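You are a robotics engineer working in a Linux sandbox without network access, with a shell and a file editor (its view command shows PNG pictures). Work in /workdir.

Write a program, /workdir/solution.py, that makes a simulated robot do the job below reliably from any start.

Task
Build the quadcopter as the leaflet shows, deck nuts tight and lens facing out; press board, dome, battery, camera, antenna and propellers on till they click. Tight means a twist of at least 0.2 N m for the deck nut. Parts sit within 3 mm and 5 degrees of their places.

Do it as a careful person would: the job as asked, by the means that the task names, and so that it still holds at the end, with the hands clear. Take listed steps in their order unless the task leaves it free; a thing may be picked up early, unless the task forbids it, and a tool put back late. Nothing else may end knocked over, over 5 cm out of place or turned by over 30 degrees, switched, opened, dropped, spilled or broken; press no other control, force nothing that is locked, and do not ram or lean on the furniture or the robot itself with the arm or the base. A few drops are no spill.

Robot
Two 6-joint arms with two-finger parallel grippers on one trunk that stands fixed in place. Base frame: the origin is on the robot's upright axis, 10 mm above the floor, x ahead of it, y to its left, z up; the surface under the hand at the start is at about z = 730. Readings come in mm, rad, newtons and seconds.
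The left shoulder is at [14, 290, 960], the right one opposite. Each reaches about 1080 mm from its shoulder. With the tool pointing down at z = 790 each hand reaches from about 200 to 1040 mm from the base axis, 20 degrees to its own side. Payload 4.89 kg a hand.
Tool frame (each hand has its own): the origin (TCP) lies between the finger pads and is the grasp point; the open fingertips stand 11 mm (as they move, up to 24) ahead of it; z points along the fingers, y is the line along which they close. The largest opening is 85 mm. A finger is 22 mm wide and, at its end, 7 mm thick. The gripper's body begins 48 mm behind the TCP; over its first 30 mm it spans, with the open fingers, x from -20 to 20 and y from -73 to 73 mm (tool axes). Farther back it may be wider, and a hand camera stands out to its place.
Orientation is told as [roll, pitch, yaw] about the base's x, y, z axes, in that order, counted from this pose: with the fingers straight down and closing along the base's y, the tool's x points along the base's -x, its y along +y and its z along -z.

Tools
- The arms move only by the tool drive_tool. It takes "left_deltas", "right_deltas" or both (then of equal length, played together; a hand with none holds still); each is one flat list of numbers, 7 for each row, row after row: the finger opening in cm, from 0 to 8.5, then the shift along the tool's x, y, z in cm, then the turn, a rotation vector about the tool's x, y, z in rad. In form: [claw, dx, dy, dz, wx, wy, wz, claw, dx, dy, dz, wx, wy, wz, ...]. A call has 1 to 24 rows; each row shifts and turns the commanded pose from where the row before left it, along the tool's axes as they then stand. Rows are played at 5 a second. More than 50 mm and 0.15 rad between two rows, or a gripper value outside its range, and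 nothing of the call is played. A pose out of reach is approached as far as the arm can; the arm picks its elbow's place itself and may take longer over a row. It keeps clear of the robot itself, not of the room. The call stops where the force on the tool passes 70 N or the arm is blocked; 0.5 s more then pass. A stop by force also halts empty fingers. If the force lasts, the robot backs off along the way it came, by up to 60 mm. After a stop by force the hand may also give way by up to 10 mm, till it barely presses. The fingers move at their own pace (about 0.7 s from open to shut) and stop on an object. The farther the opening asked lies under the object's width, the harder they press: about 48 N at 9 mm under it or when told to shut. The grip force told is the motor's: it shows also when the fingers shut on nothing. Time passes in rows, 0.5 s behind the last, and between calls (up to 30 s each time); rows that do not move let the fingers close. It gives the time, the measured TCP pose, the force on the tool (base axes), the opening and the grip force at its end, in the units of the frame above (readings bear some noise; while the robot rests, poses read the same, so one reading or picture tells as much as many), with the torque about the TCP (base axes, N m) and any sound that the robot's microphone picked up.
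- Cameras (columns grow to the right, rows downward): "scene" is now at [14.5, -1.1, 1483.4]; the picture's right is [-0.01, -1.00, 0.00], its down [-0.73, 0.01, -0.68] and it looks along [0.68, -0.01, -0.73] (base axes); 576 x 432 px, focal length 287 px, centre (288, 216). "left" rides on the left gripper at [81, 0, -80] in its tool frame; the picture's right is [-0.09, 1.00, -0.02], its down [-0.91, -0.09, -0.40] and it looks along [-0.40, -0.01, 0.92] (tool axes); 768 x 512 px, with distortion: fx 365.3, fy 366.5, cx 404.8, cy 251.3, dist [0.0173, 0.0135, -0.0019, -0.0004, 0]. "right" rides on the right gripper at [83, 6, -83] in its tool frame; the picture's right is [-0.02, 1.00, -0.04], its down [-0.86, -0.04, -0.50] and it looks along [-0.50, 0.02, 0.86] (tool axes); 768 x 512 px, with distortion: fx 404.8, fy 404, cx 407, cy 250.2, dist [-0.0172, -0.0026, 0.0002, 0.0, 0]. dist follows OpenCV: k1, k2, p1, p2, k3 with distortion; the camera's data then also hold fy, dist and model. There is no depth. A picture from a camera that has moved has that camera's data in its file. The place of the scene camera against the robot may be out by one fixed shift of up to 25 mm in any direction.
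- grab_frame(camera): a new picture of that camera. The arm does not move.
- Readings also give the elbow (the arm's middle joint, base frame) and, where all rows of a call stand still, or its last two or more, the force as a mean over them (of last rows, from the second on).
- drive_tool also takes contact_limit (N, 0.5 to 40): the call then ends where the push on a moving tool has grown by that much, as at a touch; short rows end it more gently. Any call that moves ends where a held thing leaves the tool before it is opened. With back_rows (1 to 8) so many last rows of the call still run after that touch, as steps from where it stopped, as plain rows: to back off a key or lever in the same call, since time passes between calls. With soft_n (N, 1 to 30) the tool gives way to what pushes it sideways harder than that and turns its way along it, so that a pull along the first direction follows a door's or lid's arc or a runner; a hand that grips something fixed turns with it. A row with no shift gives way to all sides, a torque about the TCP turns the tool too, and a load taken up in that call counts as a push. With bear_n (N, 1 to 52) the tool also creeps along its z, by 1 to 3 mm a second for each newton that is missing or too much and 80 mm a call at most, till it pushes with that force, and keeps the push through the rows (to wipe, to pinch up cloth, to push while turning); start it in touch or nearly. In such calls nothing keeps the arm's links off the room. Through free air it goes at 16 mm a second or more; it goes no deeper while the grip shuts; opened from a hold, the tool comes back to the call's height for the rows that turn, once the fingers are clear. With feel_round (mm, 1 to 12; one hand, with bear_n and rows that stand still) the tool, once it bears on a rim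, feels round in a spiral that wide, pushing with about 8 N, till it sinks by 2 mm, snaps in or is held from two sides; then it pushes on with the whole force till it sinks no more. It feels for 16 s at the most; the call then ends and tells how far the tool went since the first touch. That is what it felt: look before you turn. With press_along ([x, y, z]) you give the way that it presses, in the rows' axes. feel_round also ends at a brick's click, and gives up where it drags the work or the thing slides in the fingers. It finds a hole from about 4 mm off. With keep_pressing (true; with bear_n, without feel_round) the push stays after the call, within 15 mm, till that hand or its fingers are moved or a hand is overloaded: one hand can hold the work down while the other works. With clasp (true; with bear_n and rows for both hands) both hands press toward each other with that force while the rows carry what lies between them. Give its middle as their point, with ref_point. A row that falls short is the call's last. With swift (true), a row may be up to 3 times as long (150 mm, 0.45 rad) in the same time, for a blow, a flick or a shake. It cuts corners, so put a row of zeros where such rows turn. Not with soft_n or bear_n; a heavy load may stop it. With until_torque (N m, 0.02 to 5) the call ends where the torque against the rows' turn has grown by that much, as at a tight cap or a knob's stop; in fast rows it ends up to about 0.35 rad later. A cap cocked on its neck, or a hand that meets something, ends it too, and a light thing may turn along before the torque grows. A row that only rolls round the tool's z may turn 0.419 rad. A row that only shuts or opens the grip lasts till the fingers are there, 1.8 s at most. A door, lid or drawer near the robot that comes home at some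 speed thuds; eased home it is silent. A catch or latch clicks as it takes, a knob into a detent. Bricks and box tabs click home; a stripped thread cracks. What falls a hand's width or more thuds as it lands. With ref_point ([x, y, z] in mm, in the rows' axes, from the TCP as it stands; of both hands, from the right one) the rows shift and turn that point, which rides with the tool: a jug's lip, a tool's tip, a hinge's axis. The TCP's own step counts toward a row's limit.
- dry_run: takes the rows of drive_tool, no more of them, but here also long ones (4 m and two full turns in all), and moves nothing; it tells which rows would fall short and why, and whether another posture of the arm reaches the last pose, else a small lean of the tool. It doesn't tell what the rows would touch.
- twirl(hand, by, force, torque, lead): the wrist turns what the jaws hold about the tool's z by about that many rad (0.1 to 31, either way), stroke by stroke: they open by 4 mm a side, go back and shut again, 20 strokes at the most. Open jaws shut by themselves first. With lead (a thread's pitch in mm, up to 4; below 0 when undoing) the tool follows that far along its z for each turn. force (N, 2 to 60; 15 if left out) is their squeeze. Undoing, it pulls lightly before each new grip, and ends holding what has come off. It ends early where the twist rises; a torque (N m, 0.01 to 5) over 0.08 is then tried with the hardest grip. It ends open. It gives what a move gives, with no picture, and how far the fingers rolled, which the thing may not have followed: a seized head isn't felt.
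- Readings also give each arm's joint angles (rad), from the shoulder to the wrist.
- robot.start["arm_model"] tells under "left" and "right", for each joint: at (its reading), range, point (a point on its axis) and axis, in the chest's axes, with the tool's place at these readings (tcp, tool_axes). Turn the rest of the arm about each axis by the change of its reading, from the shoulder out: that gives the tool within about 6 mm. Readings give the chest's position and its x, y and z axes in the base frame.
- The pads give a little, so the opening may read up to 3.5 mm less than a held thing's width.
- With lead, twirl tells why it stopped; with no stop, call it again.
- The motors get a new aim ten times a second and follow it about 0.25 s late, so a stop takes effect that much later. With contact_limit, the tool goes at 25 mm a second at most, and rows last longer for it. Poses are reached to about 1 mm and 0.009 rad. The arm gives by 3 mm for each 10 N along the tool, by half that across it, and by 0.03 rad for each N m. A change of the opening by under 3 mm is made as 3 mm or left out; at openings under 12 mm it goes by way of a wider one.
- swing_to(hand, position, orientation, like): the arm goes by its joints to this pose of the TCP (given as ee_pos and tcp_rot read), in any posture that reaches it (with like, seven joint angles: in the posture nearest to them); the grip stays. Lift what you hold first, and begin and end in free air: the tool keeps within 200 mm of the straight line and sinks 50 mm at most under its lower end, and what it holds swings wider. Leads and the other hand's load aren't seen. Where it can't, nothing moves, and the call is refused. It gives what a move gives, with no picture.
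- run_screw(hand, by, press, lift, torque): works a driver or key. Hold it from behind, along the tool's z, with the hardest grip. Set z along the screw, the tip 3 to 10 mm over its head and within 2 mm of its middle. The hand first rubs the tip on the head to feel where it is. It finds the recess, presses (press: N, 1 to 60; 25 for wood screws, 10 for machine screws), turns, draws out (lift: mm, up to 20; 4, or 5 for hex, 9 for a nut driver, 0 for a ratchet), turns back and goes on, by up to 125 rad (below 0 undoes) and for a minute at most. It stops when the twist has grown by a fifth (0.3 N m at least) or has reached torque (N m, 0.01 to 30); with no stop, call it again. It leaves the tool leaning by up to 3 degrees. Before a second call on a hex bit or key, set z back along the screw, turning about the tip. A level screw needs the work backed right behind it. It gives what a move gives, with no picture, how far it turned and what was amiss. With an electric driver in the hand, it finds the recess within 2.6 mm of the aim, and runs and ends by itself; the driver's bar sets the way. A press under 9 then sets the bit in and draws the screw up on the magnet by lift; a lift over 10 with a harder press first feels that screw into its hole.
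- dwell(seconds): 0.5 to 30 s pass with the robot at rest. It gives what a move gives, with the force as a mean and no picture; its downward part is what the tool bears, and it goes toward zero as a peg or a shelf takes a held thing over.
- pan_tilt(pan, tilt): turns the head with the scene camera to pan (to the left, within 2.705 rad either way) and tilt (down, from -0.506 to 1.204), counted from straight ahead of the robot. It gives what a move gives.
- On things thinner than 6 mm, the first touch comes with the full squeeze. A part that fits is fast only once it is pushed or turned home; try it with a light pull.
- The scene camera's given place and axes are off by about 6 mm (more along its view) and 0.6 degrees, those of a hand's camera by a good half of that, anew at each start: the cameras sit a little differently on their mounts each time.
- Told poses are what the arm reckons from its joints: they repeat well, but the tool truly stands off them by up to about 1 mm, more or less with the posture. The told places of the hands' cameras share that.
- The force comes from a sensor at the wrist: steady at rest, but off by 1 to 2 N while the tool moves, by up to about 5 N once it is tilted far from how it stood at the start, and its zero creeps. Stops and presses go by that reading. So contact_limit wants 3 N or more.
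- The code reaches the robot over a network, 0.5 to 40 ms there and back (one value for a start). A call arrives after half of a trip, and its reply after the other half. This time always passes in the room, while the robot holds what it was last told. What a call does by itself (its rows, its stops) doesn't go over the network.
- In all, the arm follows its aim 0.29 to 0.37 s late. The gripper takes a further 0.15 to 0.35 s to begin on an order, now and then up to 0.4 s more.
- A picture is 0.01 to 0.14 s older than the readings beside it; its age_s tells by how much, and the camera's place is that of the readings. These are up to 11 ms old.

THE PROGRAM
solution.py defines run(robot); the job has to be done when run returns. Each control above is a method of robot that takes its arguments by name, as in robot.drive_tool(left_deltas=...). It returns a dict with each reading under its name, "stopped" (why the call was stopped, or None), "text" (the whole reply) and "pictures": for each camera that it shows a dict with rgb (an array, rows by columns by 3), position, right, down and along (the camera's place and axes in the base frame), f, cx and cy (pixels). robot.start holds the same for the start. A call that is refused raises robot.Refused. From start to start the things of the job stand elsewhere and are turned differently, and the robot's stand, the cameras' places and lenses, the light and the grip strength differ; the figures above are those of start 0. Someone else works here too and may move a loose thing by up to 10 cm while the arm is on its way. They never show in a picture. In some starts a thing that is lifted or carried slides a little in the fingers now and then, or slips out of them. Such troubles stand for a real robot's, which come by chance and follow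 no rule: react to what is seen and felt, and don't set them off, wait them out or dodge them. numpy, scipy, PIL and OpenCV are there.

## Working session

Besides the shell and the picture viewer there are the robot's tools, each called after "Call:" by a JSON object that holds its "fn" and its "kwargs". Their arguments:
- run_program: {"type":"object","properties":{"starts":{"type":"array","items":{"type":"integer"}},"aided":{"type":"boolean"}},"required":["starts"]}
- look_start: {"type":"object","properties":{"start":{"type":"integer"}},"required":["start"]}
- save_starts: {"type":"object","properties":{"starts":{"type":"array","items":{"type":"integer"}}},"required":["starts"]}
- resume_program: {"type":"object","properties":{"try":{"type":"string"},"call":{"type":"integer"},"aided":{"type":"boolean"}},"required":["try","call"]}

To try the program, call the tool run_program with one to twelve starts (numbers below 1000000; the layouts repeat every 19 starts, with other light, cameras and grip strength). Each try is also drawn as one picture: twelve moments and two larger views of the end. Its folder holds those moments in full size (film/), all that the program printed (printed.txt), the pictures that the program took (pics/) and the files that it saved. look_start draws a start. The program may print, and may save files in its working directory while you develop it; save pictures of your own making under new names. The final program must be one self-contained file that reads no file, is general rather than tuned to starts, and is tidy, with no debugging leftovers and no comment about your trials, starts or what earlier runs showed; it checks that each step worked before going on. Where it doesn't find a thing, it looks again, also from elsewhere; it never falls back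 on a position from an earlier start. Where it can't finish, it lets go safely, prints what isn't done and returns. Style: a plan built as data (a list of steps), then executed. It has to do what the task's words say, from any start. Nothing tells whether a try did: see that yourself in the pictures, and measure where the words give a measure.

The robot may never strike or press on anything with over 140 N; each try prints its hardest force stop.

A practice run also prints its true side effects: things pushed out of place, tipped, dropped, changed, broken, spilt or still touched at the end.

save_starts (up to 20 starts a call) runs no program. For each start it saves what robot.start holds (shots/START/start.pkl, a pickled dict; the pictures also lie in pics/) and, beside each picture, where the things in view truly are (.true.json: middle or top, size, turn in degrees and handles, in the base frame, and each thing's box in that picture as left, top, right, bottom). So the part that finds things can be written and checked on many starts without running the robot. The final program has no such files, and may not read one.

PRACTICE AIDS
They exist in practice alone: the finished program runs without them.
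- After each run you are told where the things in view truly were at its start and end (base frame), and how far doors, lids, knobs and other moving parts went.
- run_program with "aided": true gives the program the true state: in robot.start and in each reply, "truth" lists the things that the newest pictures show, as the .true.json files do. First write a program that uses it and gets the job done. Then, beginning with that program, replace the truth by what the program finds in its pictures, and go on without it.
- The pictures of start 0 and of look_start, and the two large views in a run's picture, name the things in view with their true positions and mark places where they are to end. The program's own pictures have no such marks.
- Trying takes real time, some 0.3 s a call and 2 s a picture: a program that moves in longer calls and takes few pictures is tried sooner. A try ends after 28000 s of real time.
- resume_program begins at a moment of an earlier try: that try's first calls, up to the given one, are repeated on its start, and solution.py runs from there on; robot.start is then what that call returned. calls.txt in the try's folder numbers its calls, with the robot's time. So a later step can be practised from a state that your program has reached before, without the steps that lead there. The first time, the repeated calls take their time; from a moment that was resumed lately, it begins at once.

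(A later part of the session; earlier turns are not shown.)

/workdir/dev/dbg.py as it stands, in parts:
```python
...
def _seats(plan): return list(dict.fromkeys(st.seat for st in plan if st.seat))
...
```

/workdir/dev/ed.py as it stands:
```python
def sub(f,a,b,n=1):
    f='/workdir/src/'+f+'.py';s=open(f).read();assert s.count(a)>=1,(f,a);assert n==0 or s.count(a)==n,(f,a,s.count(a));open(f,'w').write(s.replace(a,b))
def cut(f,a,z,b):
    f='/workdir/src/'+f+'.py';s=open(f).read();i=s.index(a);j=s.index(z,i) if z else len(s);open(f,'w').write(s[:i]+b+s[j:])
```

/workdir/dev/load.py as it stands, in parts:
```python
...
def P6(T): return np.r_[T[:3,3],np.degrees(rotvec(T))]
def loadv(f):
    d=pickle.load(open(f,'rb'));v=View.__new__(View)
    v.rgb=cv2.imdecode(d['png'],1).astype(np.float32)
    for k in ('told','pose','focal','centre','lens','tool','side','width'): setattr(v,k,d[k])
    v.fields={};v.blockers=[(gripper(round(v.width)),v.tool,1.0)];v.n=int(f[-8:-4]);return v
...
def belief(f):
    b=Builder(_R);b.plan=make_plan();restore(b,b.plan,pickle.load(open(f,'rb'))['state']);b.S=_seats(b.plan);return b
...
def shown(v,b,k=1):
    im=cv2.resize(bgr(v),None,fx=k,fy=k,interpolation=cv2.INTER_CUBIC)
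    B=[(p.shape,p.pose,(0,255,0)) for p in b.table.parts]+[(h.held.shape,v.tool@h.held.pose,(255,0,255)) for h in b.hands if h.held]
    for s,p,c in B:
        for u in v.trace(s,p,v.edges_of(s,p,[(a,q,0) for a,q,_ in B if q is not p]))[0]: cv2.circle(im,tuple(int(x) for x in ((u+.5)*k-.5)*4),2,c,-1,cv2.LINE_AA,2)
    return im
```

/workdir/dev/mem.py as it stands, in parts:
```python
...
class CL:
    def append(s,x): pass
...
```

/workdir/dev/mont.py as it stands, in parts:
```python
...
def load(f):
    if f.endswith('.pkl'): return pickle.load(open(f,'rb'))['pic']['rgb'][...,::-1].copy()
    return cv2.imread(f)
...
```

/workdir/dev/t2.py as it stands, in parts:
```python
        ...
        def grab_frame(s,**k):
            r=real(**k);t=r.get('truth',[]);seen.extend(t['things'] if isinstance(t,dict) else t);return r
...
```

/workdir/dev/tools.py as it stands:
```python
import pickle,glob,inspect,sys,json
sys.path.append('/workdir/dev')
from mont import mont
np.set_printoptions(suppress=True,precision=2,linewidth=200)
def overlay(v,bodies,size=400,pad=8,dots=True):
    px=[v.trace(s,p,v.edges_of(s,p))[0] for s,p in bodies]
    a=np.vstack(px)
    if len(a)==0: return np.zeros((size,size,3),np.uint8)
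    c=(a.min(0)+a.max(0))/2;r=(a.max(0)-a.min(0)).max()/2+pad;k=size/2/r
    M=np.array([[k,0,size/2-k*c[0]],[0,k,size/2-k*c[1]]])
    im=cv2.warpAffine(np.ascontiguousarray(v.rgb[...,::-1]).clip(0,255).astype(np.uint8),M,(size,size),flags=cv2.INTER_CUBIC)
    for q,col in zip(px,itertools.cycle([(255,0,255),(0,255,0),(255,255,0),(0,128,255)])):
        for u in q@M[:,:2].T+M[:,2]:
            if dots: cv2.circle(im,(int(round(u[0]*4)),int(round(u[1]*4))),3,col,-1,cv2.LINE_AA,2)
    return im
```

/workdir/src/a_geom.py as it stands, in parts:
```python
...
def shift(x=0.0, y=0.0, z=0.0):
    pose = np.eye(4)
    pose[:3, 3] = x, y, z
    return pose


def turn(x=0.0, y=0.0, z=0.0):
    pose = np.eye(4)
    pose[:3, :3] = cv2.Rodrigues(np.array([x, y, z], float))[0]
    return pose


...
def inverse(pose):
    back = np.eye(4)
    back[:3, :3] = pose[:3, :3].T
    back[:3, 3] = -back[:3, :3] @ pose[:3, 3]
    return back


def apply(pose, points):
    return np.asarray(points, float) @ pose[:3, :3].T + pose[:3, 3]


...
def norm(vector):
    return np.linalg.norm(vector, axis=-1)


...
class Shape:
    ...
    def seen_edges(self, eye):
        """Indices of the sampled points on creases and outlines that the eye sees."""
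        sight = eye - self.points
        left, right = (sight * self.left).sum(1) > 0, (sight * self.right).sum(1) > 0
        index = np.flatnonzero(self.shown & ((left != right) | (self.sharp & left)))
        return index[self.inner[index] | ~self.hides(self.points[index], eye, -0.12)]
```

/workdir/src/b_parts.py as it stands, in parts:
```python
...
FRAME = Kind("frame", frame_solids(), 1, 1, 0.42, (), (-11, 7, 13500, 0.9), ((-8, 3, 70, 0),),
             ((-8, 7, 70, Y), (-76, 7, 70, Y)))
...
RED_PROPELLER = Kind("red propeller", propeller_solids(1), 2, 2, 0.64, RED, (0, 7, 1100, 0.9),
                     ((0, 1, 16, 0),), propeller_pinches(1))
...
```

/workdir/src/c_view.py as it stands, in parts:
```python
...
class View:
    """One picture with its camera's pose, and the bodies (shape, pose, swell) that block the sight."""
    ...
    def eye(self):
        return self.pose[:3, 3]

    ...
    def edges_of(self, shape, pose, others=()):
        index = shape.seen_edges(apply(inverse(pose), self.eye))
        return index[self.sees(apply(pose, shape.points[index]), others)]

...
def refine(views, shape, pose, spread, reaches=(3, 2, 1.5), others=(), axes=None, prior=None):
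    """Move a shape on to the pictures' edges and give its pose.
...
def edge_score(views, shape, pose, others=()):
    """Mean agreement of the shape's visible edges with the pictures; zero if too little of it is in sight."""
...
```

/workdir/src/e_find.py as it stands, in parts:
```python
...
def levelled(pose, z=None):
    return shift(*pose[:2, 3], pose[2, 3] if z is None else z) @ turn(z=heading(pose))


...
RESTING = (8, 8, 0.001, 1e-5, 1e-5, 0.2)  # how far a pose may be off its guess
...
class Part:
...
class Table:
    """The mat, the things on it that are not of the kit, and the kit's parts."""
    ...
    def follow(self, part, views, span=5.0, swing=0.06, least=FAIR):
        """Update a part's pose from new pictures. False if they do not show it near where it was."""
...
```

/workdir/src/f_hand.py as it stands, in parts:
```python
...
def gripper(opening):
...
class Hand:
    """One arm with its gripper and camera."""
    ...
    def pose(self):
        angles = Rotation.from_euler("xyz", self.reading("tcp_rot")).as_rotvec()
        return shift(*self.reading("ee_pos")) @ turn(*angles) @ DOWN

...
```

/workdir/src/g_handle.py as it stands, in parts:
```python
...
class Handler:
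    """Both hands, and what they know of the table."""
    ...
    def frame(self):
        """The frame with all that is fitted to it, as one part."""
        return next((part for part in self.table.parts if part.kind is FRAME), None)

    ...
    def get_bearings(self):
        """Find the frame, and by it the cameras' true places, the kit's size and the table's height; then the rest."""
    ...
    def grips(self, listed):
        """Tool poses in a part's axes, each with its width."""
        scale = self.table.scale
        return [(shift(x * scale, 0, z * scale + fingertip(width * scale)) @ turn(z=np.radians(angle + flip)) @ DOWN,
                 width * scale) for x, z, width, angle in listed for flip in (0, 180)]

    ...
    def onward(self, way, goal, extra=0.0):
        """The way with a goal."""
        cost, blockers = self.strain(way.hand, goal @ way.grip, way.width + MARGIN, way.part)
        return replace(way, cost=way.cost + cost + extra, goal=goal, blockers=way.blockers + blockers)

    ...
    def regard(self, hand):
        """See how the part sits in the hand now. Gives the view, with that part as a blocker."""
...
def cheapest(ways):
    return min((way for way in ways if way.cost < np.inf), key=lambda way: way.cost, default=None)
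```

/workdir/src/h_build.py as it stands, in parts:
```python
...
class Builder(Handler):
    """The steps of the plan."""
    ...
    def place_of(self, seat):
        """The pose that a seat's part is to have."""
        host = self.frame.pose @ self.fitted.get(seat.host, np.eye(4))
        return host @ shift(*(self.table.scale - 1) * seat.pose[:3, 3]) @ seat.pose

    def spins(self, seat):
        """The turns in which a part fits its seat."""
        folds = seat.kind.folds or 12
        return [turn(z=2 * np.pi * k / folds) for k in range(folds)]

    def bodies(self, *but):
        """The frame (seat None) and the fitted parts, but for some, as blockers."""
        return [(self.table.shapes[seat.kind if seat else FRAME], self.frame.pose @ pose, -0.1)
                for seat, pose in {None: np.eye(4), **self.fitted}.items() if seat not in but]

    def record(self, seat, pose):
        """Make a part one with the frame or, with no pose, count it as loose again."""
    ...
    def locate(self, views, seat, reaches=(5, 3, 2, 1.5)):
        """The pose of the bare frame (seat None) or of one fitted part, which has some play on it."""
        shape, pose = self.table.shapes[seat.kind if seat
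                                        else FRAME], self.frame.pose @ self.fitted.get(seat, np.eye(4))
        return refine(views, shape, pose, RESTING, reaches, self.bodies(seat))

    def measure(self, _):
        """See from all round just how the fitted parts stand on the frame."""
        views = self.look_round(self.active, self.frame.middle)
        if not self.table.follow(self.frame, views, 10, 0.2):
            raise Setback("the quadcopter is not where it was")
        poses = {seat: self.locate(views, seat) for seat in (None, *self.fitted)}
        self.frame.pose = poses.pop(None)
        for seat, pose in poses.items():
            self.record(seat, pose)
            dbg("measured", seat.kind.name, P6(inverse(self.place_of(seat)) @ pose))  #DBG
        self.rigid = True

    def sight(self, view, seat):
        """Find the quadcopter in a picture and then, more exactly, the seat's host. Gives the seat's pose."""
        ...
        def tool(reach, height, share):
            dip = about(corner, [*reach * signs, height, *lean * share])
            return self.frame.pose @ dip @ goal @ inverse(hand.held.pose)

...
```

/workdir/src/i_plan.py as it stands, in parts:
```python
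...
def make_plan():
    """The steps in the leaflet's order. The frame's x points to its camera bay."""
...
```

View /tmp/sheet.png

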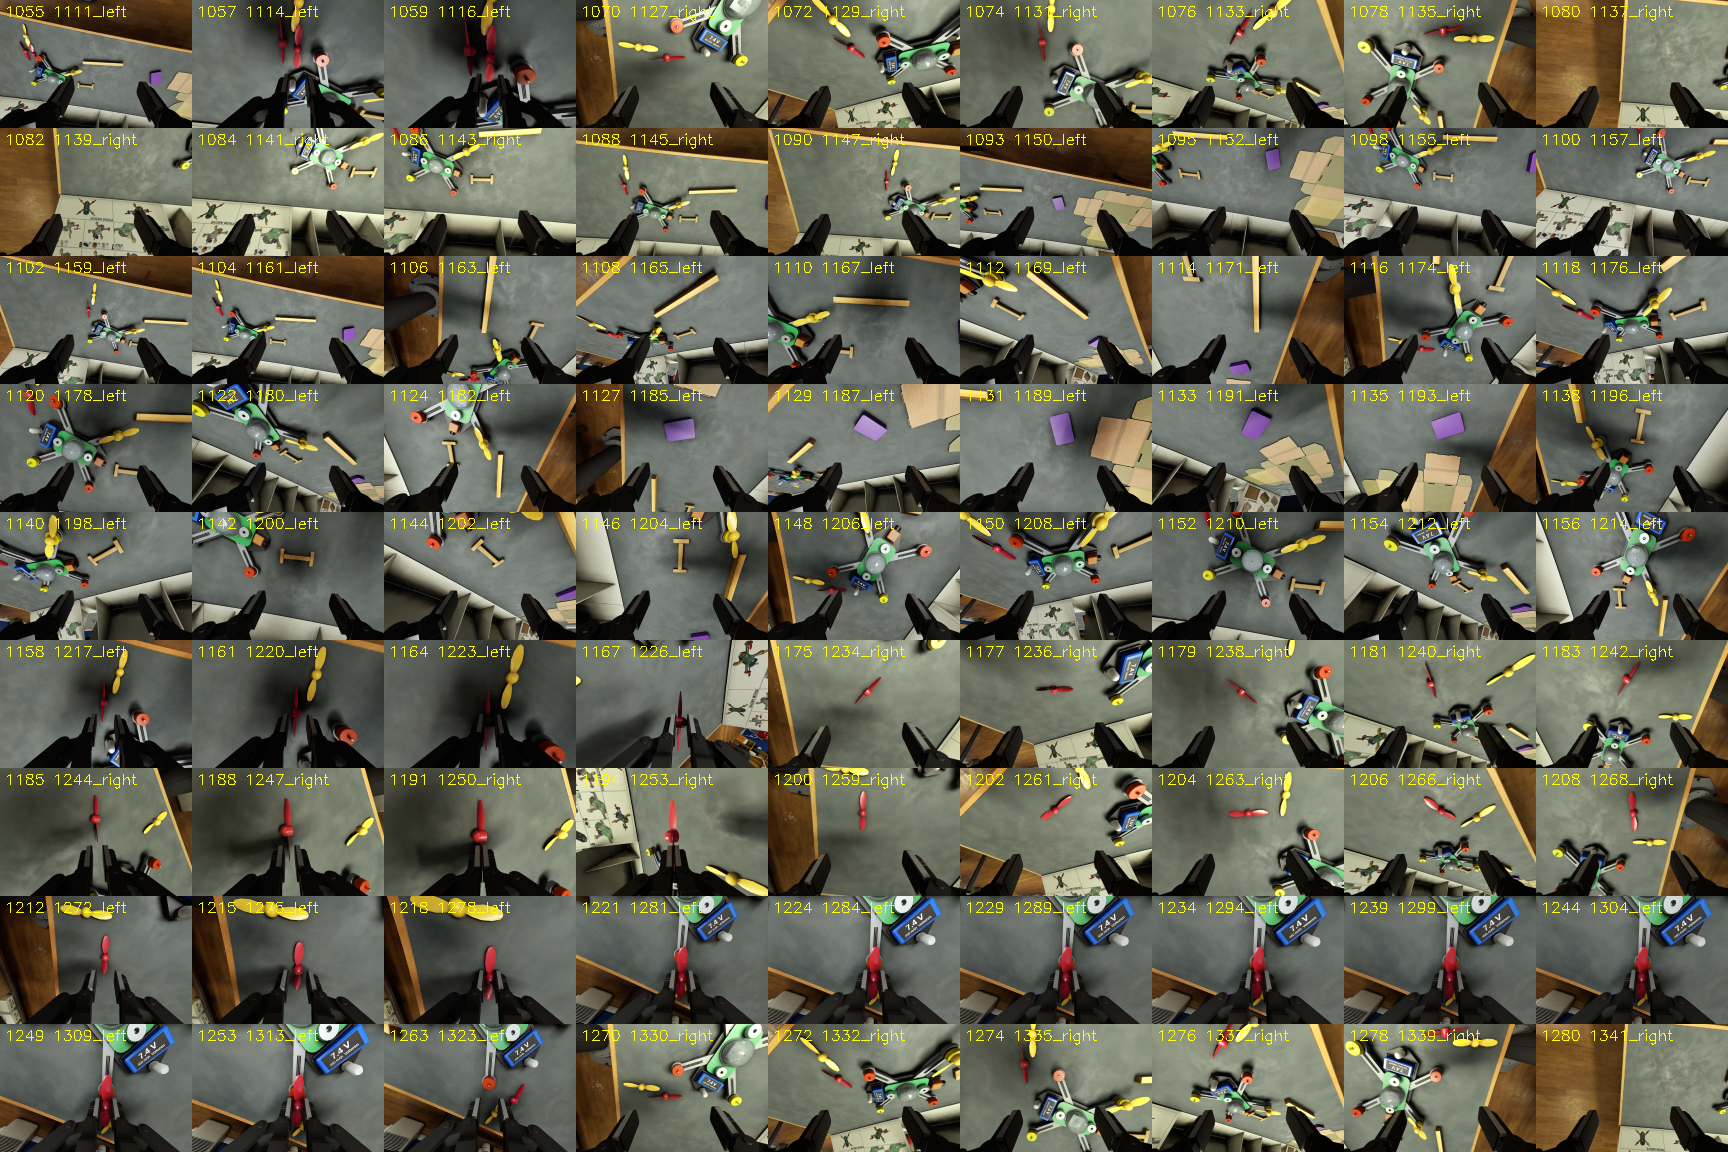

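```bash
cd /workdir && sed -n 1056,1071p runs/057_start167/calls.txt | tr '\n' ';'; cat > solution.py <<'E'
def run(robot):
    s = robot.start
    print({k: s[k] for k in s if k.startswith('left_') and 'joint' not in k})
    robot.grab_frame(camera='left')
    r = robot.drive_tool(left_deltas=[4.5, 0, 0, 0, 0, 0, 0] * 4)
    print(r['left_grip_width'], r.get('heard'))
    robot.grab_frame(camera='left')
    r = robot.drive_tool(left_deltas=[8.5, 0, 0, 0, 0, 0, 0] * 4)
    print(r['left_grip_width'], r.get('heard'))
    robot.grab_frame(camera='left')
E
```

```text
1056 1790.5 s drive_tool;1057 1790.5 s grab_frame;1058 1793.7 s drive_tool;1059 1793.7 s grab_frame;1060 1795.5 s drive_tool;1061 1797.5 s drive_tool;1062 1798.5 s dwell;1063 1799.3 s drive_tool;1064 1800.4 s dwell;1065 1801.4 s drive_tool;1066 1803.2 s drive_tool;1067 1807.7 s drive_tool;1068 1808.7 s drive_tool;1069 1812.1 s drive_tool;1070 1812.1 s grab_frame;1071 1814.4 s drive_tool;
```

Call:
{"fn": "resume_program", "kwargs": {"try": "057_start167", "call": 1067}}

```text
start 167: the program ran to its end; ended at 1812 s after 5 calls; force stops 0; side effects: qc prop2 on the floor; picture: runs/058_start167/film.png
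truly, at the start (base frame, mm): quadcopter frame middle [651.0, -75.0, 753.0], turned 96.0 degrees; red motor arm middle [609.0, 71.0, 754.0], turned 40.0 degrees; yellow motor arm middle [477.0, 4.0, 754.0], turned 138.0 degrees; red motor arm middle [748.0, 1.0, 754.0], turned -37.0 degrees; yellow motor arm middle [502.0, 170.0, 754.0], turned -95.0 degrees; deck plate middle [796.0, 140.0, 755.0], turned -178.0 degrees; deck nut middle [587.0, -415.0, 744.0], turned 5.0 degrees; flight board middle [757.0, 326.0, 742.0], turned 162.0 degrees; clear dome middle [558.0, -157.0, 754.0], turned 50.0 degrees; flight battery middle [466.0, -321.0, 747.0], turned 14.0 degrees; flight camera middle [592.0, -274.0, 748.0], turned -179.0 degrees; stub antenna middle [473.0, -159.0, 744.0], turned -15.0 degrees; red propeller middle [689.0, -500.0, 745.0], turned -79.0 degrees; yellow propeller middle [695.0, -198.0, 745.0], turned 167.0 degrees; red propeller middle [747.0, -311.0, 745.0], turned -122.0 degrees; yellow propeller middle [472.0, -108.0, 745.0], turned 174.0 degrees
truly, at the end (base frame, mm): quadcopter frame middle [655.0, -33.0, 753.0], turned 154.0 degrees; red motor arm middle [595.0, -47.0, 760.0], turned -161.0 degrees; yellow motor arm middle [637.0, 42.0, 760.0], turned 110.0 degrees; red motor arm middle [726.0, 0.0, 760.0], turned 20.0 degrees; yellow motor arm middle [684.0, -89.0, 760.0], turned -70.0 degrees; deck plate middle [660.0, -23.0, 766.0], turned 154.0 degrees; deck nut middle [643.0, -59.0, 770.0], turned 96.0 degrees; deck nut middle [677.0, 11.0, 770.0], turned 126.0 degrees; clear dome middle [660.0, -23.0, 780.0], turned 99.0 degrees; flight battery middle [630.0, -86.0, 761.0], turned -26.0 degrees; flight camera middle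 [692.0, 41.0, 762.0], turned 153.0 degrees; stub antenna middle [619.0, -109.0, 768.0], turned -27.0 degrees; red propeller middle [538.0, -132.0, 745.0], turned 4.0 degrees; yellow propeller middle [623.0, 80.0, 783.0], turned -70.0 degrees; red propeller middle [324.0, 447.0, 5.0], turned -145.0 degrees; yellow propeller middle [472.0, -108.0, 745.0], turned 173.0 degrees
{'left_ee_pos': [331.3, 558.9, 1024.3], 'left_tcp_rot': [0.009, -0.004, 0.0], 'left_ft_force': [-0.4, -0.6, 0.2], 'left_torque': [0.11, -0.05, -0.02], 'left_grip_width': 2.0, 'left_grasp_force': 79.2, 'left_elbow': [-64.1, 244.0, 1326.1]}
44.9 thud
84.8 None
```

```bash
cd /workdir && cp solution_final_v1.py solution.py; grep -v '#DBG' src/c_view.py | sed -n '/^def refine/,/^def [a-z_]*(.*calib/p' | head -75; grep -v '#DBG' src/e_find.py | sed -n '/def follow/,/def spot/p' | head -60; grep -n 'DBG' src/h_build.py | cut -c1-200; grep -h -B2 'SETBACK.*slipped' runs/05[01]*/log.txt runs/04[5-9]*/log.txt | grep ' \. ' | sed 's/.* w /w /' | cut -c1-90 | head -60
```

```text
def refine(views, shape, pose, spread, reaches=(3, 2, 1.5), others=(), axes=None, prior=None):
    """Move a shape on to the pictures' edges and give its pose.
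    The spread is the uncertainty of the prior pose, along and about the axes."""
    prior = pose if prior is None else prior
    pivot = pivot_of(shape, prior, axes)
    start = inverse(pivot) @ pose @ inverse(prior) @ pivot
    six = np.r_[start[:3, 3], rotvec(start)]
    spread = np.asarray(spread, float)
    for reach in reaches:
        matches = [Match.find(view, shape, about(pivot, six) @ prior, reach, others) for view in views]
        matches = [match for match in matches if match]
        if not matches:
            break

        def misses(trial):
            moved = about(pivot, trial) @ prior
            return np.concatenate([match.misses(apply(moved, match.points)) for match in matches])

        six = gauss_newton(misses, np.concatenate([match.weights for match in matches]), six, spread, reach / 3)
    return about(pivot, six) @ prior


def edge_score(views, shape, pose, others=()):
    """Mean agreement of the shape's visible edges with the pictures; zero if too little of it is in sight."""
    values = []
    for view in views:
        index = view.edges_of(shape, pose, others)
        if len(index) > 12:
            values.append(view.agreement(*view.trace(shape, pose, index)))
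    return float(np.concatenate(values).mean()) if values else 0.0
    def follow(self, part, views, span=5.0, swing=0.06, least=FAIR):
        """Update a part's pose from new pictures. False if they do not show it near where it was."""
        self.parts.remove(part)
        others = [other.body() for other in self.around(part.middle)]
        pose = align(views, part.shape, part.pose, span, 1.5 + span / 50, swing, others) if span > 5 else part.pose
        found = self.settle(replace(part, pose=align(views, part.shape, pose, min(span, 5), 1, 0.06, others)), views)
        self.parts.append(part)
        if found.score > least:
            part.pose, part.rests = found.pose, found.rests
        return found.score > least

    def shows(self, view, part):
        """False if a part is in full sight and yet the picture has no trace of it."""
        others = [other.body() for other in self.around(part.middle, part)]
        hidden = len(view.edges_of(part.shape, part.pose, others)) < 40
        return hidden or edge_score([view], part.shape, part.pose, others) > 0.1

    def likeness(self, part, sheets):
        """The part's score, lessened where its outline lacks its colours or lies over bare mat."""
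        outlines = np.array([self.covered(sheet, 0, [part]) & sheet.seen for sheet in sheets])

        def share(masks):
            return max(1, (outlines & list(masks)).sum()) / max(1, outlines.sum())

        tint, usual = part.kind.tint, part.kind.patch[3]
        greyish = usual < 0.5 or not tint
        hidden = greyish and apply(part.pose, self.patch_of(part.kind))[2] < part.middle[2] - 3
        tinted = share(sheet.tinted(*tint) for sheet in sheets) / usual if tint and not hidden else 1
        grey = share(sheet.saturation < 0.2 for sheet in sheets) if greyish else 1
        bare = share(morph(sheet.bare, cv2.MORPH_OPEN, 14) for sheet in sheets)
        return float(part.score * min(1.0, 2.2 * tinted, 2.2 / tinted, 2.8 * grey ** 2) - 2 * max(0.0, bare - 0.15))

    def identify(self, kind, place, sheets):
        """The part of this kind that fits the pictures best near a place."""
        shape = self.shapes[kind]
        around = np.vstack([ring(share * shape.radius, self.z + 10, place, 8) for share in (0.3, 0.9, 1.5)])
        ranks = {sheet: norm(sheet.view.eye - around[0]) * (4 - 3 * sheet.view.sees(around).mean()) for sheet in sheets}
        sheets = sorted(sheets, key=ranks.get)[:3]
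        views = [sheet.view for sheet in sheets]
        poses = [align(views[:2], shape, pose, 12, 2, swing)
                 for pose, swing in self.guesses(kind, place, kind.rests + kind.leans)]
        poses = sorted(poses, key=lambda pose: -edge_score(views, shape, pose))[:3]
        fits = [self.settle(Part(kind, shape, align(views, shape, pose, 2, 0.7, 0.04)), views) for pose in poses]
        return max((replace(part, score=self.likeness(part, sheets)) for part in fits), key=lambda part: part.score)

    def spot(self, wanted, sheets):
75:        dbg("site", cost.min(), cost[0], P6(np.vstack(batches)[cost.argmin()]), "frame", P6(self.frame.pose))  #DBG
169:            dbg("measured", seat.kind.name, P6(inverse(self.place_of(seat)) @ pose))  #DBG
191:        dbg("INSPECT", seat.kind.name, score, P6(inverse(self.place_of(seat)) @ found))  #DBG
294:            dbg("HOOKED", P6(inverse(self.frame.pose @ corner) @ hand.pose @ hand.held.pose @ shift(*half * signs))[:3] * [*signs, 1])  #DBG
322:            dbg("GAP", seat.kind.name, np.array(offset[:2]), P6(inverse(shift(*-np.array(offset[:2])) @ goal) @ hand.pose @ hand.held.pose), gap())  #DBG
326:                dbg("ENTERED", P6(inverse(goal) @ pose))  #DBG
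377:        dbg("steady", helper.side, np.array([way.cost for way in ways]))  #DBG
445:        dbg("STROKE", _, way.hand.wrist, 0)  #DBG
468:                dbg("NUDGE", seat.kind.name, P6(inverse(self.place_of(seat) @ way.grip) @ way.hand.pose))  #DBG
482:            dbg("STROKE", _, way.hand.wrist, twists[-1])  #DBG
w 24.8 1.2 the held thing left the tool; the commanded pose is now the measured one
w 52.5 77.0
w 12.3 1.9 the held thing left the tool; the commanded pose is now the measured one
w 27.3 50.7
w 0.0 40.7 the held thing left the tool; the commanded pose is now the measured one
w 52.4 83.1
w 20.8 1.1 the held thing left the tool; the commanded pose is now the measured one
w 55.8 43.8
w 9.8 2.0 the held thing left the tool; the commanded pose is now the measured one
w 19.9 44.6
w 0.0 33.8 the held thing left the tool; the commanded pose is now the measured one
w 16.1 95.6
w 0.0 67.6 the held thing left the tool; the commanded pose is now the measured one
w 69.6 92.3
w 51.6 1.3 the held thing left the tool; the commanded pose is now the measured one
w 69.6 92.1
w 45.6 2.1 the held thing left the tool; the commanded pose is now the measured one
w 17.6 67.6
w 0.0 50.4 the held thing left the tool; the commanded pose is now the measured one
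w 15.6 42.3
w 0.0 30.9 the held thing left the tool; the commanded pose is now the measured one
w 54.9 68.2
w 0.0 6.5 the held thing left the tool; the commanded pose is now the measured one
w 0.0 31.4 the held thing left the tool; the commanded pose is now the measured one
```

```bash
cd /workdir && cat > dev/hostdrift.py <<'E'
exec(open('/workdir/dev/load.py').read())
plan=make_plan();S=_seats(plan)
for d in sorted(glob.glob('runs/05[01]_*'))+sorted(glob.glob('runs/04[0-9]_*')):
    fs=sorted(glob.glob(d+'/v*.pkl'))
    if len(fs)<150: continue
    base=None;out={}
    for f in fs[len(fs)//2:]:
        D=pickle.load(open(f,'rb'));st=D['state']
        if not st: continue
        F=dict(st['fitted'])
        if 7 not in F and not any(h and h[0]=='board' for h in st['held']): base=F;continue
        if base is None or len(base)<7: continue
        fr=[p for p in st['parts'] if p[0]=='frame']
        for i in range(5):
            p=[79.5*st['scale'],0,30] if i<4 else [0,0,10]
            dv=apply(inverse(base[i])@F[i],p)-p
            o=out.setdefault(i,[0,0,''])
            o[0]=max(o[0],norm(dv[:2]));o[1]=max(o[1],abs(dv[2]))
            if i<4 and fr and any(h and 'prop' in h[0] for h in st['held']) and norm(apply(fr[0][1]@F[i],p)[:2]-D['tool'][:2,3])<10 and norm((D['pose']-fr[0][1])[:2,3])>120: o[2]='OUT'
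    print(d[5:],' | '.join(f'{o[0]:.1f} {o[1]:.1f} {o[2]}' for o in out.values()))
E
python dev/hostdrift.py; grep -n "^RESTING" src/*.py; grep -v '#DBG' src/e_find.py | sed -n '/def settle/,/def follow/p'
```

```text
050_start114 0.3 0.0  | 0.4 0.0  | 0.4 0.0  | 0.2 0.0  | 0.2 0.0 
050_start115 0.5 0.0  | 0.5 0.0  | 0.5 0.0  | 0.7 0.0  | 0.4 0.0 
050_start116 0.2 0.0  | 0.3 0.0  | 0.4 0.0  | 0.1 0.0  | 0.3 0.0 
050_start117 0.4 0.0  | 0.3 0.0  | 0.3 0.0  | 0.3 0.0  | 0.1 0.0 
050_start118 0.2 0.0  | 0.2 0.0  | 0.3 0.0  | 0.1 0.0  | 0.2 0.0 
050_start124 0.2 0.0  | 0.3 0.0  | 0.3 0.0  | 0.2 0.0  | 0.2 0.0 
051_start119 0.4 0.0  | 0.2 0.0  | 0.2 0.0  | 0.2 0.0  | 0.1 0.0 
051_start120 0.3 0.0  | 0.1 0.0  | 0.2 0.0  | 0.1 0.0  | 0.2 0.0 
051_start123 0.3 0.0  | 0.1 0.0  | 0.3 0.0  | 0.2 0.0  | 0.3 0.0 
051_start125 0.3 0.0  | 0.2 0.0  | 0.2 0.0  | 0.4 0.0  | 0.2 0.0 
051_start128 0.2 0.0  | 0.1 0.0  | 0.4 0.0  | 0.2 0.0  | 0.2 0.0 
051_start129 
051_start130 0.4 0.0  | 0.4 0.0  | 0.6 0.0  | 0.3 0.0  | 0.3 0.0 
045_start104 0.5 0.0  | 0.1 0.0  | 0.6 0.0  | 0.8 0.0  | 1.1 0.0 
045_start106 0.3 0.0  | 0.3 0.0  | 0.5 0.0  | 0.2 0.0  | 0.3 0.0 
045_start107 0.3 0.0  | 0.1 0.0  | 0.1 0.0  | 0.2 0.0  | 0.2 0.0 
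045_start111 0.3 0.0  | 0.3 0.0  | 0.3 0.0  | 0.4 0.0  | 0.3 0.0 
045_start112 0.3 0.0  | 0.4 0.0  | 0.2 0.0  | 0.2 0.0  | 0.3 0.0 
045_start95 
045_start96 0.3 0.0  | 0.2 0.0  | 0.4 0.0  | 0.3 0.0  | 0.2 0.0 
src/e_find.py:99:RESTING = (8, 8, 0.001, 1e-5, 1e-5, 0.2)  # how far a pose may be off its guess
    def settle(self, part, views):
        """The part with its pose refined. If it lies about as on the bare table, it is taken to lie just so."""
        others = [other.body() for other in self.around(part.middle)]
        pose, rests, free = part.pose, False, not part.rests or (part.kind.leans and len(views) > 2)
        if free:
            pose = refine(views, part.shape, pose, LEANING, others=others)
        lean = min((swivel(pose[:3, :3] @ rest[2, :3], UP) for rest in part.kind.rests), key=norm)
        resting = self.rested(part.kind, about(pivot_of(part.shape, pose), [0, 0, 0, *lean]) @ pose)
        if not free or norm(apply(resting, part.shape.corners) - apply(pose, part.shape.corners)).max() < 2.5:
            pose, rests = refine(views, part.shape, resting, RESTING, others=others), True
        if part.kind is BOARD and len(views) > 2:
            pose = pose @ self.lettering(pose, views)
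        return replace(part, pose=pose, rests=rests,
                       score=edge_score(views, part.shape, pose, others) / part.kind.crisp)

    def lettering(self, pose, views):
        """The quarter turns that point the board's x at its lettering; its print is then palest toward -y."""
        spots = self.scale * lathe([(radius, 8.6) for radius in range(7, 13)], sides=60)
        colours = [sample(np.float32(view.rgb), view.project(apply(pose, spots))) + 1 for view in views]
        x, y, _ = min((colour[:, 1] / colour[:, 2] for colour in colours), key=np.mean) @ spots
        return turn(z=np.pi / 2 * round(np.arctan2(x, -y) / (np.pi / 2)))

    def follow(self, part, views, span=5.0, swing=0.06, least=FAIR):
```

```bash
cd /workdir && cat dev/ed.py | head -20; grep -v '#DBG' src/c_view.py | sed -n '/^class Match/,/^def refine/p'; sed -n '/def sight/,/def sits/p' src/h_build.py; grep -n "hand.opening < hand.width" src/*.py
```

```text
def sub(f,a,b,n=1):
    f='/workdir/src/'+f+'.py';s=open(f).read();assert s.count(a)>=1,(f,a);assert n==0 or s.count(a)==n,(f,a,s.count(a));open(f,'w').write(s.replace(a,b))
def cut(f,a,z,b):
    f='/workdir/src/'+f+'.py';s=open(f).read();i=s.index(a);j=s.index(z,i) if z else len(s);open(f,'w').write(s[:i]+b+s[j:])
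class Match:
    """Edge points of a shape, and the lines in one picture on which they should lie."""
    view: View
    points: np.ndarray
    targets: np.ndarray
    normals: np.ndarray
    weights: np.ndarray

    @classmethod
    def find(cls, view, shape, pose, reach, others=()):
        index = view.edges_of(shape, pose, others)
        if len(index) < 6:
            return None
        pixels, normals = view.trace(shape, pose, index)
        offset, confidence = view.nearest_edges(pixels, normals, reach)
        targets = pixels + offset[:, None] * normals
        return cls(view, shape.points[index], targets, normals, confidence * shape.weights[index])

    def misses(self, points, camera=None):
        return ((self.view.project(points, camera) - self.targets) * self.normals).sum(1)


def gauss_newton(misses, weights, guess, spread, slack):
    """Minimise the misses (pixels), toning down those over the slack, with a prior of the given spread about zero."""
    for _ in range(3):
        miss = misses(guess)
        rates = np.column_stack([(misses(guess + 1e-4 * step) - miss) / 1e-4 for step in np.eye(len(guess))])
        trust = weights ** 2 / (1 + (miss / slack) ** 2)
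        guess = guess - np.linalg.solve((rates.T * trust) @ rates + np.diag(spread ** -2.0),
                                        (rates.T * trust) @ miss + guess / spread ** 2)
    return guess


def about(pivot, six):
    """The motion that shifts along and turns about the pivot's axes."""
    return pivot @ nudge(six) @ inverse(pivot)


def pivot_of(shape, pose, axes=None):
    pivot = np.eye(4) if axes is None else axes.copy()
    pivot[:3, 3] = apply(pose, shape.middle)
    return pivot


def align(views, shape, pose, span, step, swing=0.0, others=(), axes=None):
    """Search a grid of shifts along the axes' x and y, and turns about their z, for the best edge agreement."""
    pivot = pivot_of(shape, pose, axes)
    offsets = np.arange(-np.ceil(span / step), np.ceil(span / step) + 1) * step
    grid = np.stack(np.meshgrid(offsets, offsets), -1).reshape(-1, 2).astype(np.float32)
    turns = int(np.ceil(swing * shape.radius / step / 1.5))
    seen = [(view, view.edges_of(shape, pose, others)) for view in views]
    seen = [(view, index[::1 + len(index) // 300]) for view, index in seen if len(index) > 5]
    best = -np.inf, pose
    for angle in np.linspace(-swing, swing, 2 * turns + 1) if seen else ():
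        turned = about(pivot, [0, 0, 0, 0, 0, angle]) @ pose
        total = 0
        for view, index in seen:
            pixels, normals = view.trace(shape, turned, index)
            points = apply(turned, shape.points[index])
            rates = np.stack([view.project(points + pivot[:3, k]) - pixels for k in (0, 1)]).astype(np.float32)
            moved = pixels.astype(np.float32) + np.tensordot(grid, rates, 1)
            blur = int(np.clip(round(0.45 * step * float(norm(rates).mean())), 0, 3))
            total = total + view.agreement(moved, normals, blur).sum(1)
        if total.max() > best[0]:
            best = total.max(), about(pivot, [*grid[total.argmax()], 0, 0, 0, angle]) @ pose
    return best[1]


def refine(views, shape, pose, spread, reaches=(3, 2, 1.5), others=(), axes=None, prior=None):
    def sight(self, view, seat):
        """Find the quadcopter in a picture and then, more exactly, the seat's host. Gives the seat's pose."""
        view.blockers += [(gripper(round(hand.width)), hand.pose, 3) for hand in self.hands if hand.steadying]
        if not any(self.table.follow(self.frame, [view], *search) for search in ((5, 0.06), (20, 0.4), (2, 0, FAINT))):
            raise Setback("the quadcopter is not where it was")
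        if seat.host:
            self.fitted[seat.host] = inverse(self.frame.pose) @ self.locate([view], seat.host)
        elif not self.rigid:
            self.frame.pose = self.locate([view], None, (2, 1.5))
        return self.place_of(seat)

    def sits(self, views, seat):
src/g_handle.py:478:            if not hand.held and hand.opening < hand.width - 2:
```

Call:
{"fn": "save_starts", "kwargs": {"starts": [167,140]}}

```text
shots/167: start.pkl, pics/000_scene.true.json, pics/000_right.true.json, pics/000_left.true.json
shots/140: start.pkl, pics/000_scene.true.json, pics/000_right.true.json, pics/000_left.true.json
```

```bash
cd /workdir && cat > dev/re167.py <<'E'
exec(open('/workdir/dev/load.py').read())
import json
D='/workdir/runs/057_start167/pics/'
class R: start=pickle.load(open('/workdir/shots/167/start.pkl','rb'))
b=Builder(R);plan=make_plan();S=_seats(plan)
fs=sorted([f for f in glob.glob(D+'*.png') if '/000' not in f],key=lambda f:int(f.split('/')[-1].split('_')[0]))
def V(f,width=85):
    if isinstance(f,int): f=glob.glob(f'{D}{f}_*.png')[0]
    h=b.hands['left' in f];j=json.load(open(f[:-4]+'.json'));j['rgb']=cv2.imread(f)[...,::-1]
    v=View(j,h.correction);v.tool=v.told@inverse(h.mount);v.blockers=[(gripper(round(width)),v.tool,1.0)];v.n=0;return v
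def dbg_table(*a): pass
def dbg_mark(*a): pass
if not os.path.exists('/tmp/b167.pkl'):
    it=iter(fs)
    Hand.look=lambda h:V(next(it)); Handler.travel=lambda *a:None
    b.get_bearings()
    pickle.dump((b.table.z,b.table.scale,[h.correction for h in b.hands]),open('/tmp/b167.pkl','wb'))
z,sc,cs=pickle.load(open('/tmp/b167.pkl','rb'))
for h,c in zip(b.hands,cs): h.correction=c
b.table=Table(z,sc);b.table.parts=[Part(FRAME,b.table.shapes[FRAME],levelled(shift(660,-23,z)@turn(z=np.radians(154-90)),z))]
for s in S[:13]: b.record(s,b.place_of(s))
Handler.look_round=lambda *a:[V(n) for n in (1005,1007,1009,1011,1013)]
dbg=lambda *a:None
b.measure(None);b.measure(None)
seat=S[13];ref=b.place_of(seat);F0=b.frame.pose.copy();fit0=dict(b.fitted)
h=b.hands[0]
def held_view(n):
    h.held=Part(RED_PROPELLER,b.table.shapes[RED_PROPELLER],inverse(b.grips(RED_PROPELLER.grips)[0][0]))
    Hand.look=lambda h:V(n,15)
    b.regard(h);return b.regard(h)
E
cat > /tmp/t1.py <<'E'
exec(open('/workdir/dev/re167.py').read())
np.set_printoptions(suppress=True,precision=2)
print(z,sc,P6(ref))
ims=[]
for n in (959,961,966,972,979,985,1050,1052):
    v=held_view(n);b.frame.pose=F0.copy();b.fitted=dict(fit0)
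    ok=b.table.follow(b.frame,[v]);a=P6(inverse(ref)@b.place_of(seat))
    sh=b.table.shapes[seat.host.kind];hp=b.frame.pose@b.fitted[seat.host]
    vis=len(v.edges_of(sh,hp,b.bodies(seat.host)));tot=len(sh.seen_edges(apply(inverse(hp),v.eye)))
    if n in (959,961,966): ims.append(shown(v,b,2)[300:1024,400:1100])
    print(n,ok,'frame',a[[0,1,5]],'score',round(edge_score([v],b.frame.shape,b.frame.pose)/FRAME.crisp,2),len(v.edges_of(b.frame.shape,b.frame.pose)),'host vis',vis,tot,'->',P6(inverse(ref)@b.sight(v,seat))[[0,1,5]],'prop at',P6(inverse(ref)@v.tool@h.held.pose)[:3])
cv2.imwrite('/tmp/sheet.png',np.hstack(ims))
E
time python /tmp/t1.py 2>&1 | tail -12
```

```text
lettering 10.243 223.822
lettering -79.757 223.822
lettering 100.243 223.822
736.6766661957558 0.9980157077791261 [ 557.23  -62.25  774.8     0.     -0.   -158.88]
959 True frame [1.06 1.05 0.79] score 1.08 348 host vis 21 444 -> [0.9  1.19 1.78] prop at [-0.45  1.95 32.27]
961 True frame [1.27 1.32 0.99] score 0.93 204 host vis 33 439 -> [5.27 2.09 1.93] prop at [ 0.38  1.77 10.94]
966 True frame [0.96 1.11 0.92] score 1.08 165 host vis 27 437 -> [0.97 1.13 2.92] prop at [ 4.14  2.48 10.53]
972 True frame [1.29 1.16 1.  ] score 1.27 139 host vis 24 439 -> [1.27 1.16 0.77] prop at [6.53 3.27 9.86]
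979 True frame [0.85 1.09 0.9 ] score 1.35 135 host vis 18 439 -> [1.15 1.28 0.15] prop at [ 9.24  3.26 10.25]
985 True frame [1.14 0.9  0.9 ] score 1.24 152 host vis 18 441 -> [1.41 1.05 0.05] prop at [9.31 2.9  9.66]
1050 True frame [-0.17  0.25  0.01] score 0.94 219 host vis 11 444 -> [-2.63  0.54  0.96] prop at [10.02  1.4  34.73]
1052 True frame [-0.18  0.59  0.06] score 1.27 103 host vis 14 439 -> [ 0.01  0.57 -0.22] prop at [10.02  2.84 12.11]
real	1m37.046s
user	1m37.611s
sys	0m1.164s
```

View /tmp/sheet.png

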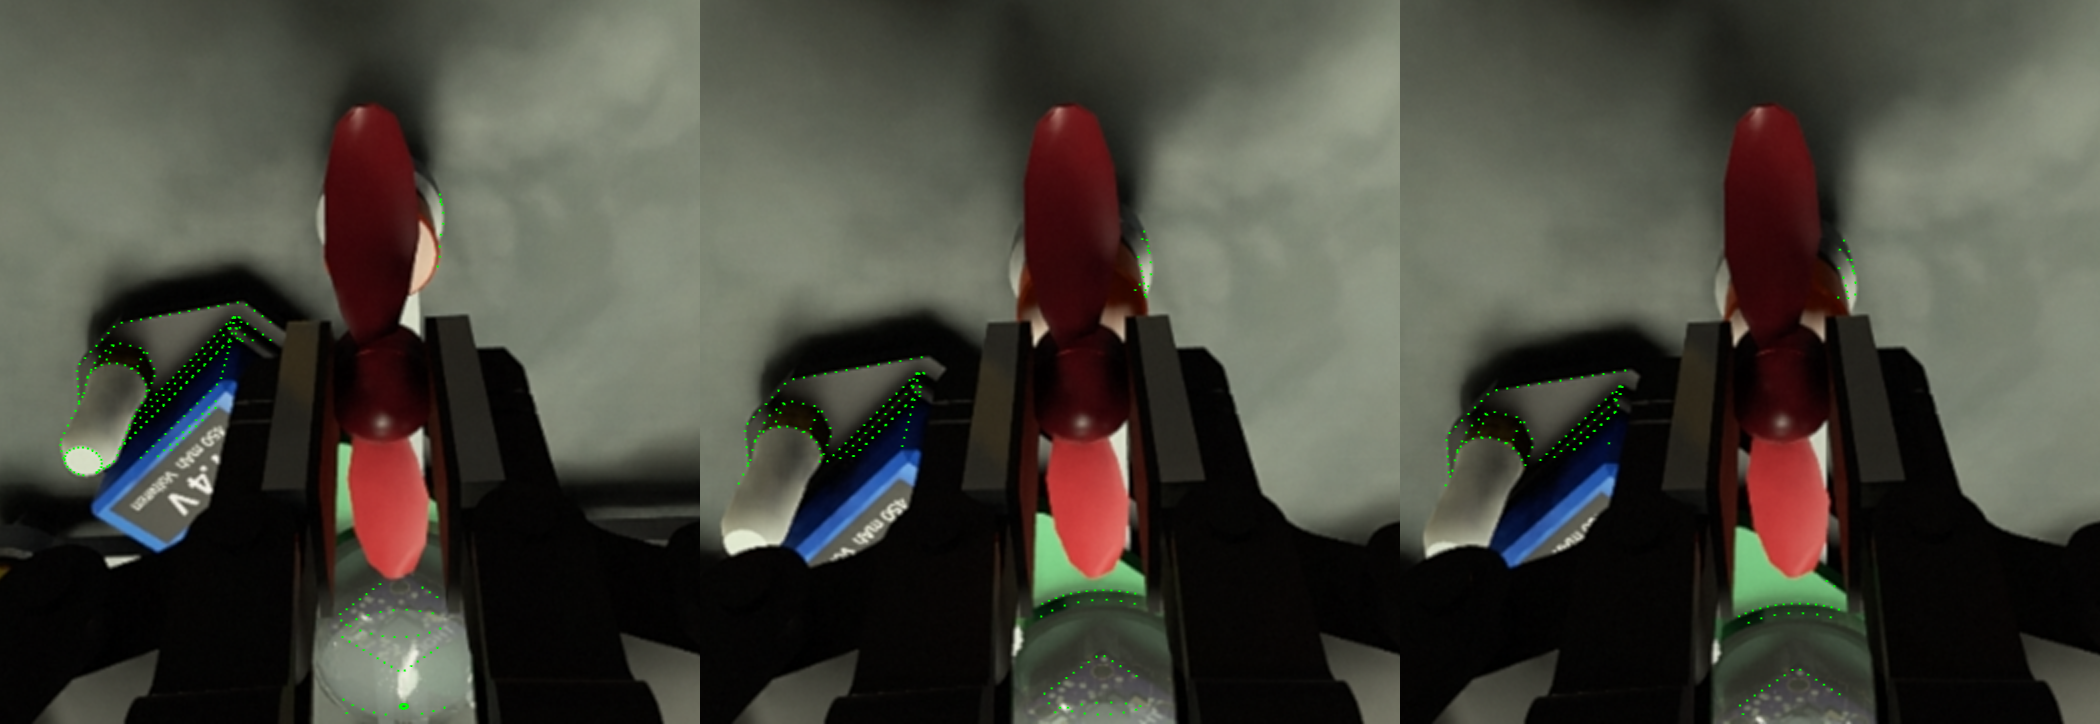

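```bash
cd /workdir && cat > /tmp/t2.py <<'E'
exec(open('/workdir/dev/load.py').read())
np.set_printoptions(suppress=True,precision=2)
import sys
dbg=lambda *a:None
out={}
for d in sys.argv[1:]:
    fs=sorted(glob.glob(f'runs/{d}/v*.pkl'))
    for f in fs[len(fs)//2:]:
        st=pickle.load(open(f,'rb'))['state']
        hk=[h[0] for h in st['held'] if h]
        if not hk or not any(k in hk[0] for k in ('prop','board','dome')): continue
        v=loadv(f);v.rgb=v.rgb.astype(np.uint8);b=belief(f);h=[h for h in b.hands if h.held][0]
        seat=[s for s in b.S if s not in b.fitted][0]
        if not seat.host or norm((b.place_of(seat)-v.tool)[:2,3])>10: continue
        v.blockers.append((h.held.shape,v.tool@h.held.pose,1.0))
        b.table.follow(b.frame,[v]);a=b.place_of(seat)
        sh=b.table.shapes[seat.host.kind];hp=b.frame.pose@b.fitted[seat.host]
        vis=len(v.edges_of(sh,hp,b.bodies(seat.host)))
        out.setdefault(hk[0].split()[-1],[]).append((vis,round(float(norm((b.sight(v,seat)-a)[:2,3])),1)))
for k,o in out.items(): print(k,sorted(o))
E
(python /tmp/t2.py 050_start115 045_start104 & python /tmp/t2.py 051_start130 051_start119; wait)
```

```text
board [(220, 0.6), (225, 0.2), (249, 0.1), (272, 0.2), (272, 0.2), (398, 0.1), (416, 0.3)]
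dome [(152, 0.1), (156, 0.4), (157, 0.0), (163, 0.2), (328, 0.1), (334, 0.4)]
propeller [(88, 0.1), (89, 0.1), (90, 0.6), (93, 0.0), (94, 0.3), (96, 0.4), (97, 0.8), (98, 0.1), (98, 0.3), (99, 0.1), (99, 0.1), (100, 0.2), (100, 0.5), (101, 0.1), (102, 0.1), (102, 0.5), (110, 0.3), (111, 0.2), (113, 0.1), (113, 0.1), (113, 0.2), (113, 0.3), (115, 0.2), (119, 0.5)]
board [(218, 0.0), (221, 0.0), (262, 0.1), (269, 0.1), (451, 0.2), (486, 0.1)]
dome [(148, 0.2), (150, 0.0), (153, 0.1), (177, 0.1), (328, 0.1), (343, 0.1)]
propeller [(83, 0.1), (84, 0.1), (85, 0.0), (85, 0.1), (88, 0.0), (89, 0.1), (91, 0.1), (92, 0.1), (96, 0.1), (97, 0.1), (99, 0.3), (102, 0.0), (102, 0.0), (102, 0.1), (102, 0.2), (102, 0.2), (103, 0.2), (105, 0.0), (107, 0.2), (108, 0.6), (111, 0.1), (124, 0.3), (125, 0.4), (127, 0.3)]
```

```bash
cd /workdir && python - <<'E'
import sys;sys.path.insert(0,'dev')
from ed import *
cut('h_build','        shape, pose = self.table.shapes[seat.kind if seat\n','    def measure','''        shape, others = self.table.shapes[seat.kind if seat else FRAME], self.bodies(seat)
        pose = self.frame.pose @ self.fitted.get(seat, np.eye(4))
        telling = [view for view in views if len(view.edges_of(shape, pose, others)) > 60]
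        return refine(telling, shape, pose, RESTING, reaches, others)

''')
sub('h_build','self.fitted[seat.host] = inverse(self.frame.pose) @ self.locate([view], seat.host)','self.frame.pose = self.locate([view], seat.host) @ inverse(self.fitted[seat.host])')
sub('g_handle','if not hand.held and hand.opening < hand.width - 2:','if not hand.held and hand.opening <= max(0.0, hand.width - 2):')
E
cat > dev/x_outside.py <<'E'
def _way_on(self, seat, grasps):
    ways = []
    for way, spin in itertools.product(sorted(grasps, key=lambda way: way.cost)[:8], self.spins(seat)):
        goal = self.place_of(seat) @ spin
        aside = norm((goal @ way.grip @ way.hand.mount - self.frame.pose)[:2, 3])
        ways.append(self.onward(way, goal, 0.004 * (250 - aside if 'prop' in seat.kind.name else aside)))
    w = cheapest(ways)
    if w: dbg('ASIDE', seat.kind.name, norm((w.goal @ w.grip @ w.hand.mount - self.frame.pose)[:2, 3]))
    return w
Builder.way_on = _way_on
E
grep dwell runs/057_start166/calls.txt | head -4; ls runs/056_start147/pics | grep png | sort -n | tail -50 | tr '\n' ' '
```

```text
182 304.0 s dwell
184 305.8 s dwell
330 577.6 s dwell
333 581.8 s dwell
110_left.png 113_left.png 116_left.png 119_left.png 122_left.png 126_left.png 129_left.png 131_left.png 134_left.png 138_left.png 140_left.png 143_left.png 148_left.png 150_left.png 152_left.png 155_left.png 160_left.png 162_left.png 170_left.png 174_left.png 179_left.png 181_left.png 184_left.png 189_left.png 191_left.png 195_left.png 199_left.png 202_left.png 204_left.png 215_left.png 217_left.png 219_left.png 221_left.png 223_left.png 226_left.png 229_left.png 239_left.png 242_left.png 244_left.png 246_left.png 248_left.png 251_left.png 254_left.png 257_left.png 260_left.png 268_left.png 270_left.png 272_left.png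 274_left.png 276_left.png 
```

```bash
cd /workdir && python - <<'E'
import cv2,numpy as np,glob
ims=[]
def add(f,t):
    im=cv2.resize(cv2.imread(f),None,fx=.45,fy=.45,interpolation=cv2.INTER_AREA);cv2.putText(im,t,(4,16),0,.5,(0,255,255),1);ims.append(im)
for n in (202,204,215,219,226,229,239,244,251,254,257,260,268,272): add(f'runs/056_start147/pics/{n}_left.png',f'147 {n}')
d='runs/057_start166'
calls=[int(l.split()[0]) for l in open(d+'/calls.txt') if 'grab_frame' in l]
fs=sorted([f for f in glob.glob(d+'/pics/*.png') if '/000' not in f],key=lambda f:int(f.split('/')[-1].split('_')[0]))
for c,f in [(c,f) for c,f in zip(calls,fs) if 170<=c<=192][-6:]: add(f,f'166 call {c}')
while len(ims)%5: ims.append(ims[0]*0)
cv2.imwrite('/tmp/sheet.png',np.vstack([np.hstack(ims[i:i+5]) for i in range(0,len(ims),5)]))
E
sed -n 172,190p runs/057_start166/calls.txt | tr '\n' ';'
```

```text
172 283.6 s drive_tool;173 283.7 s grab_frame;174 295.4 s drive_tool;175 295.4 s grab_frame;176 298.1 s drive_tool;177 298.1 s grab_frame;178 300.0 s drive_tool;179 301.9 s drive_tool;180 301.9 s grab_frame;181 303.0 s drive_tool;182 304.0 s dwell;183 304.8 s drive_tool;184 305.8 s dwell;185 307.2 s drive_tool;186 310.3 s drive_tool;187 310.3 s grab_frame;188 312.6 s drive_tool;189 312.6 s grab_frame;190 314.9 s drive_tool;
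```

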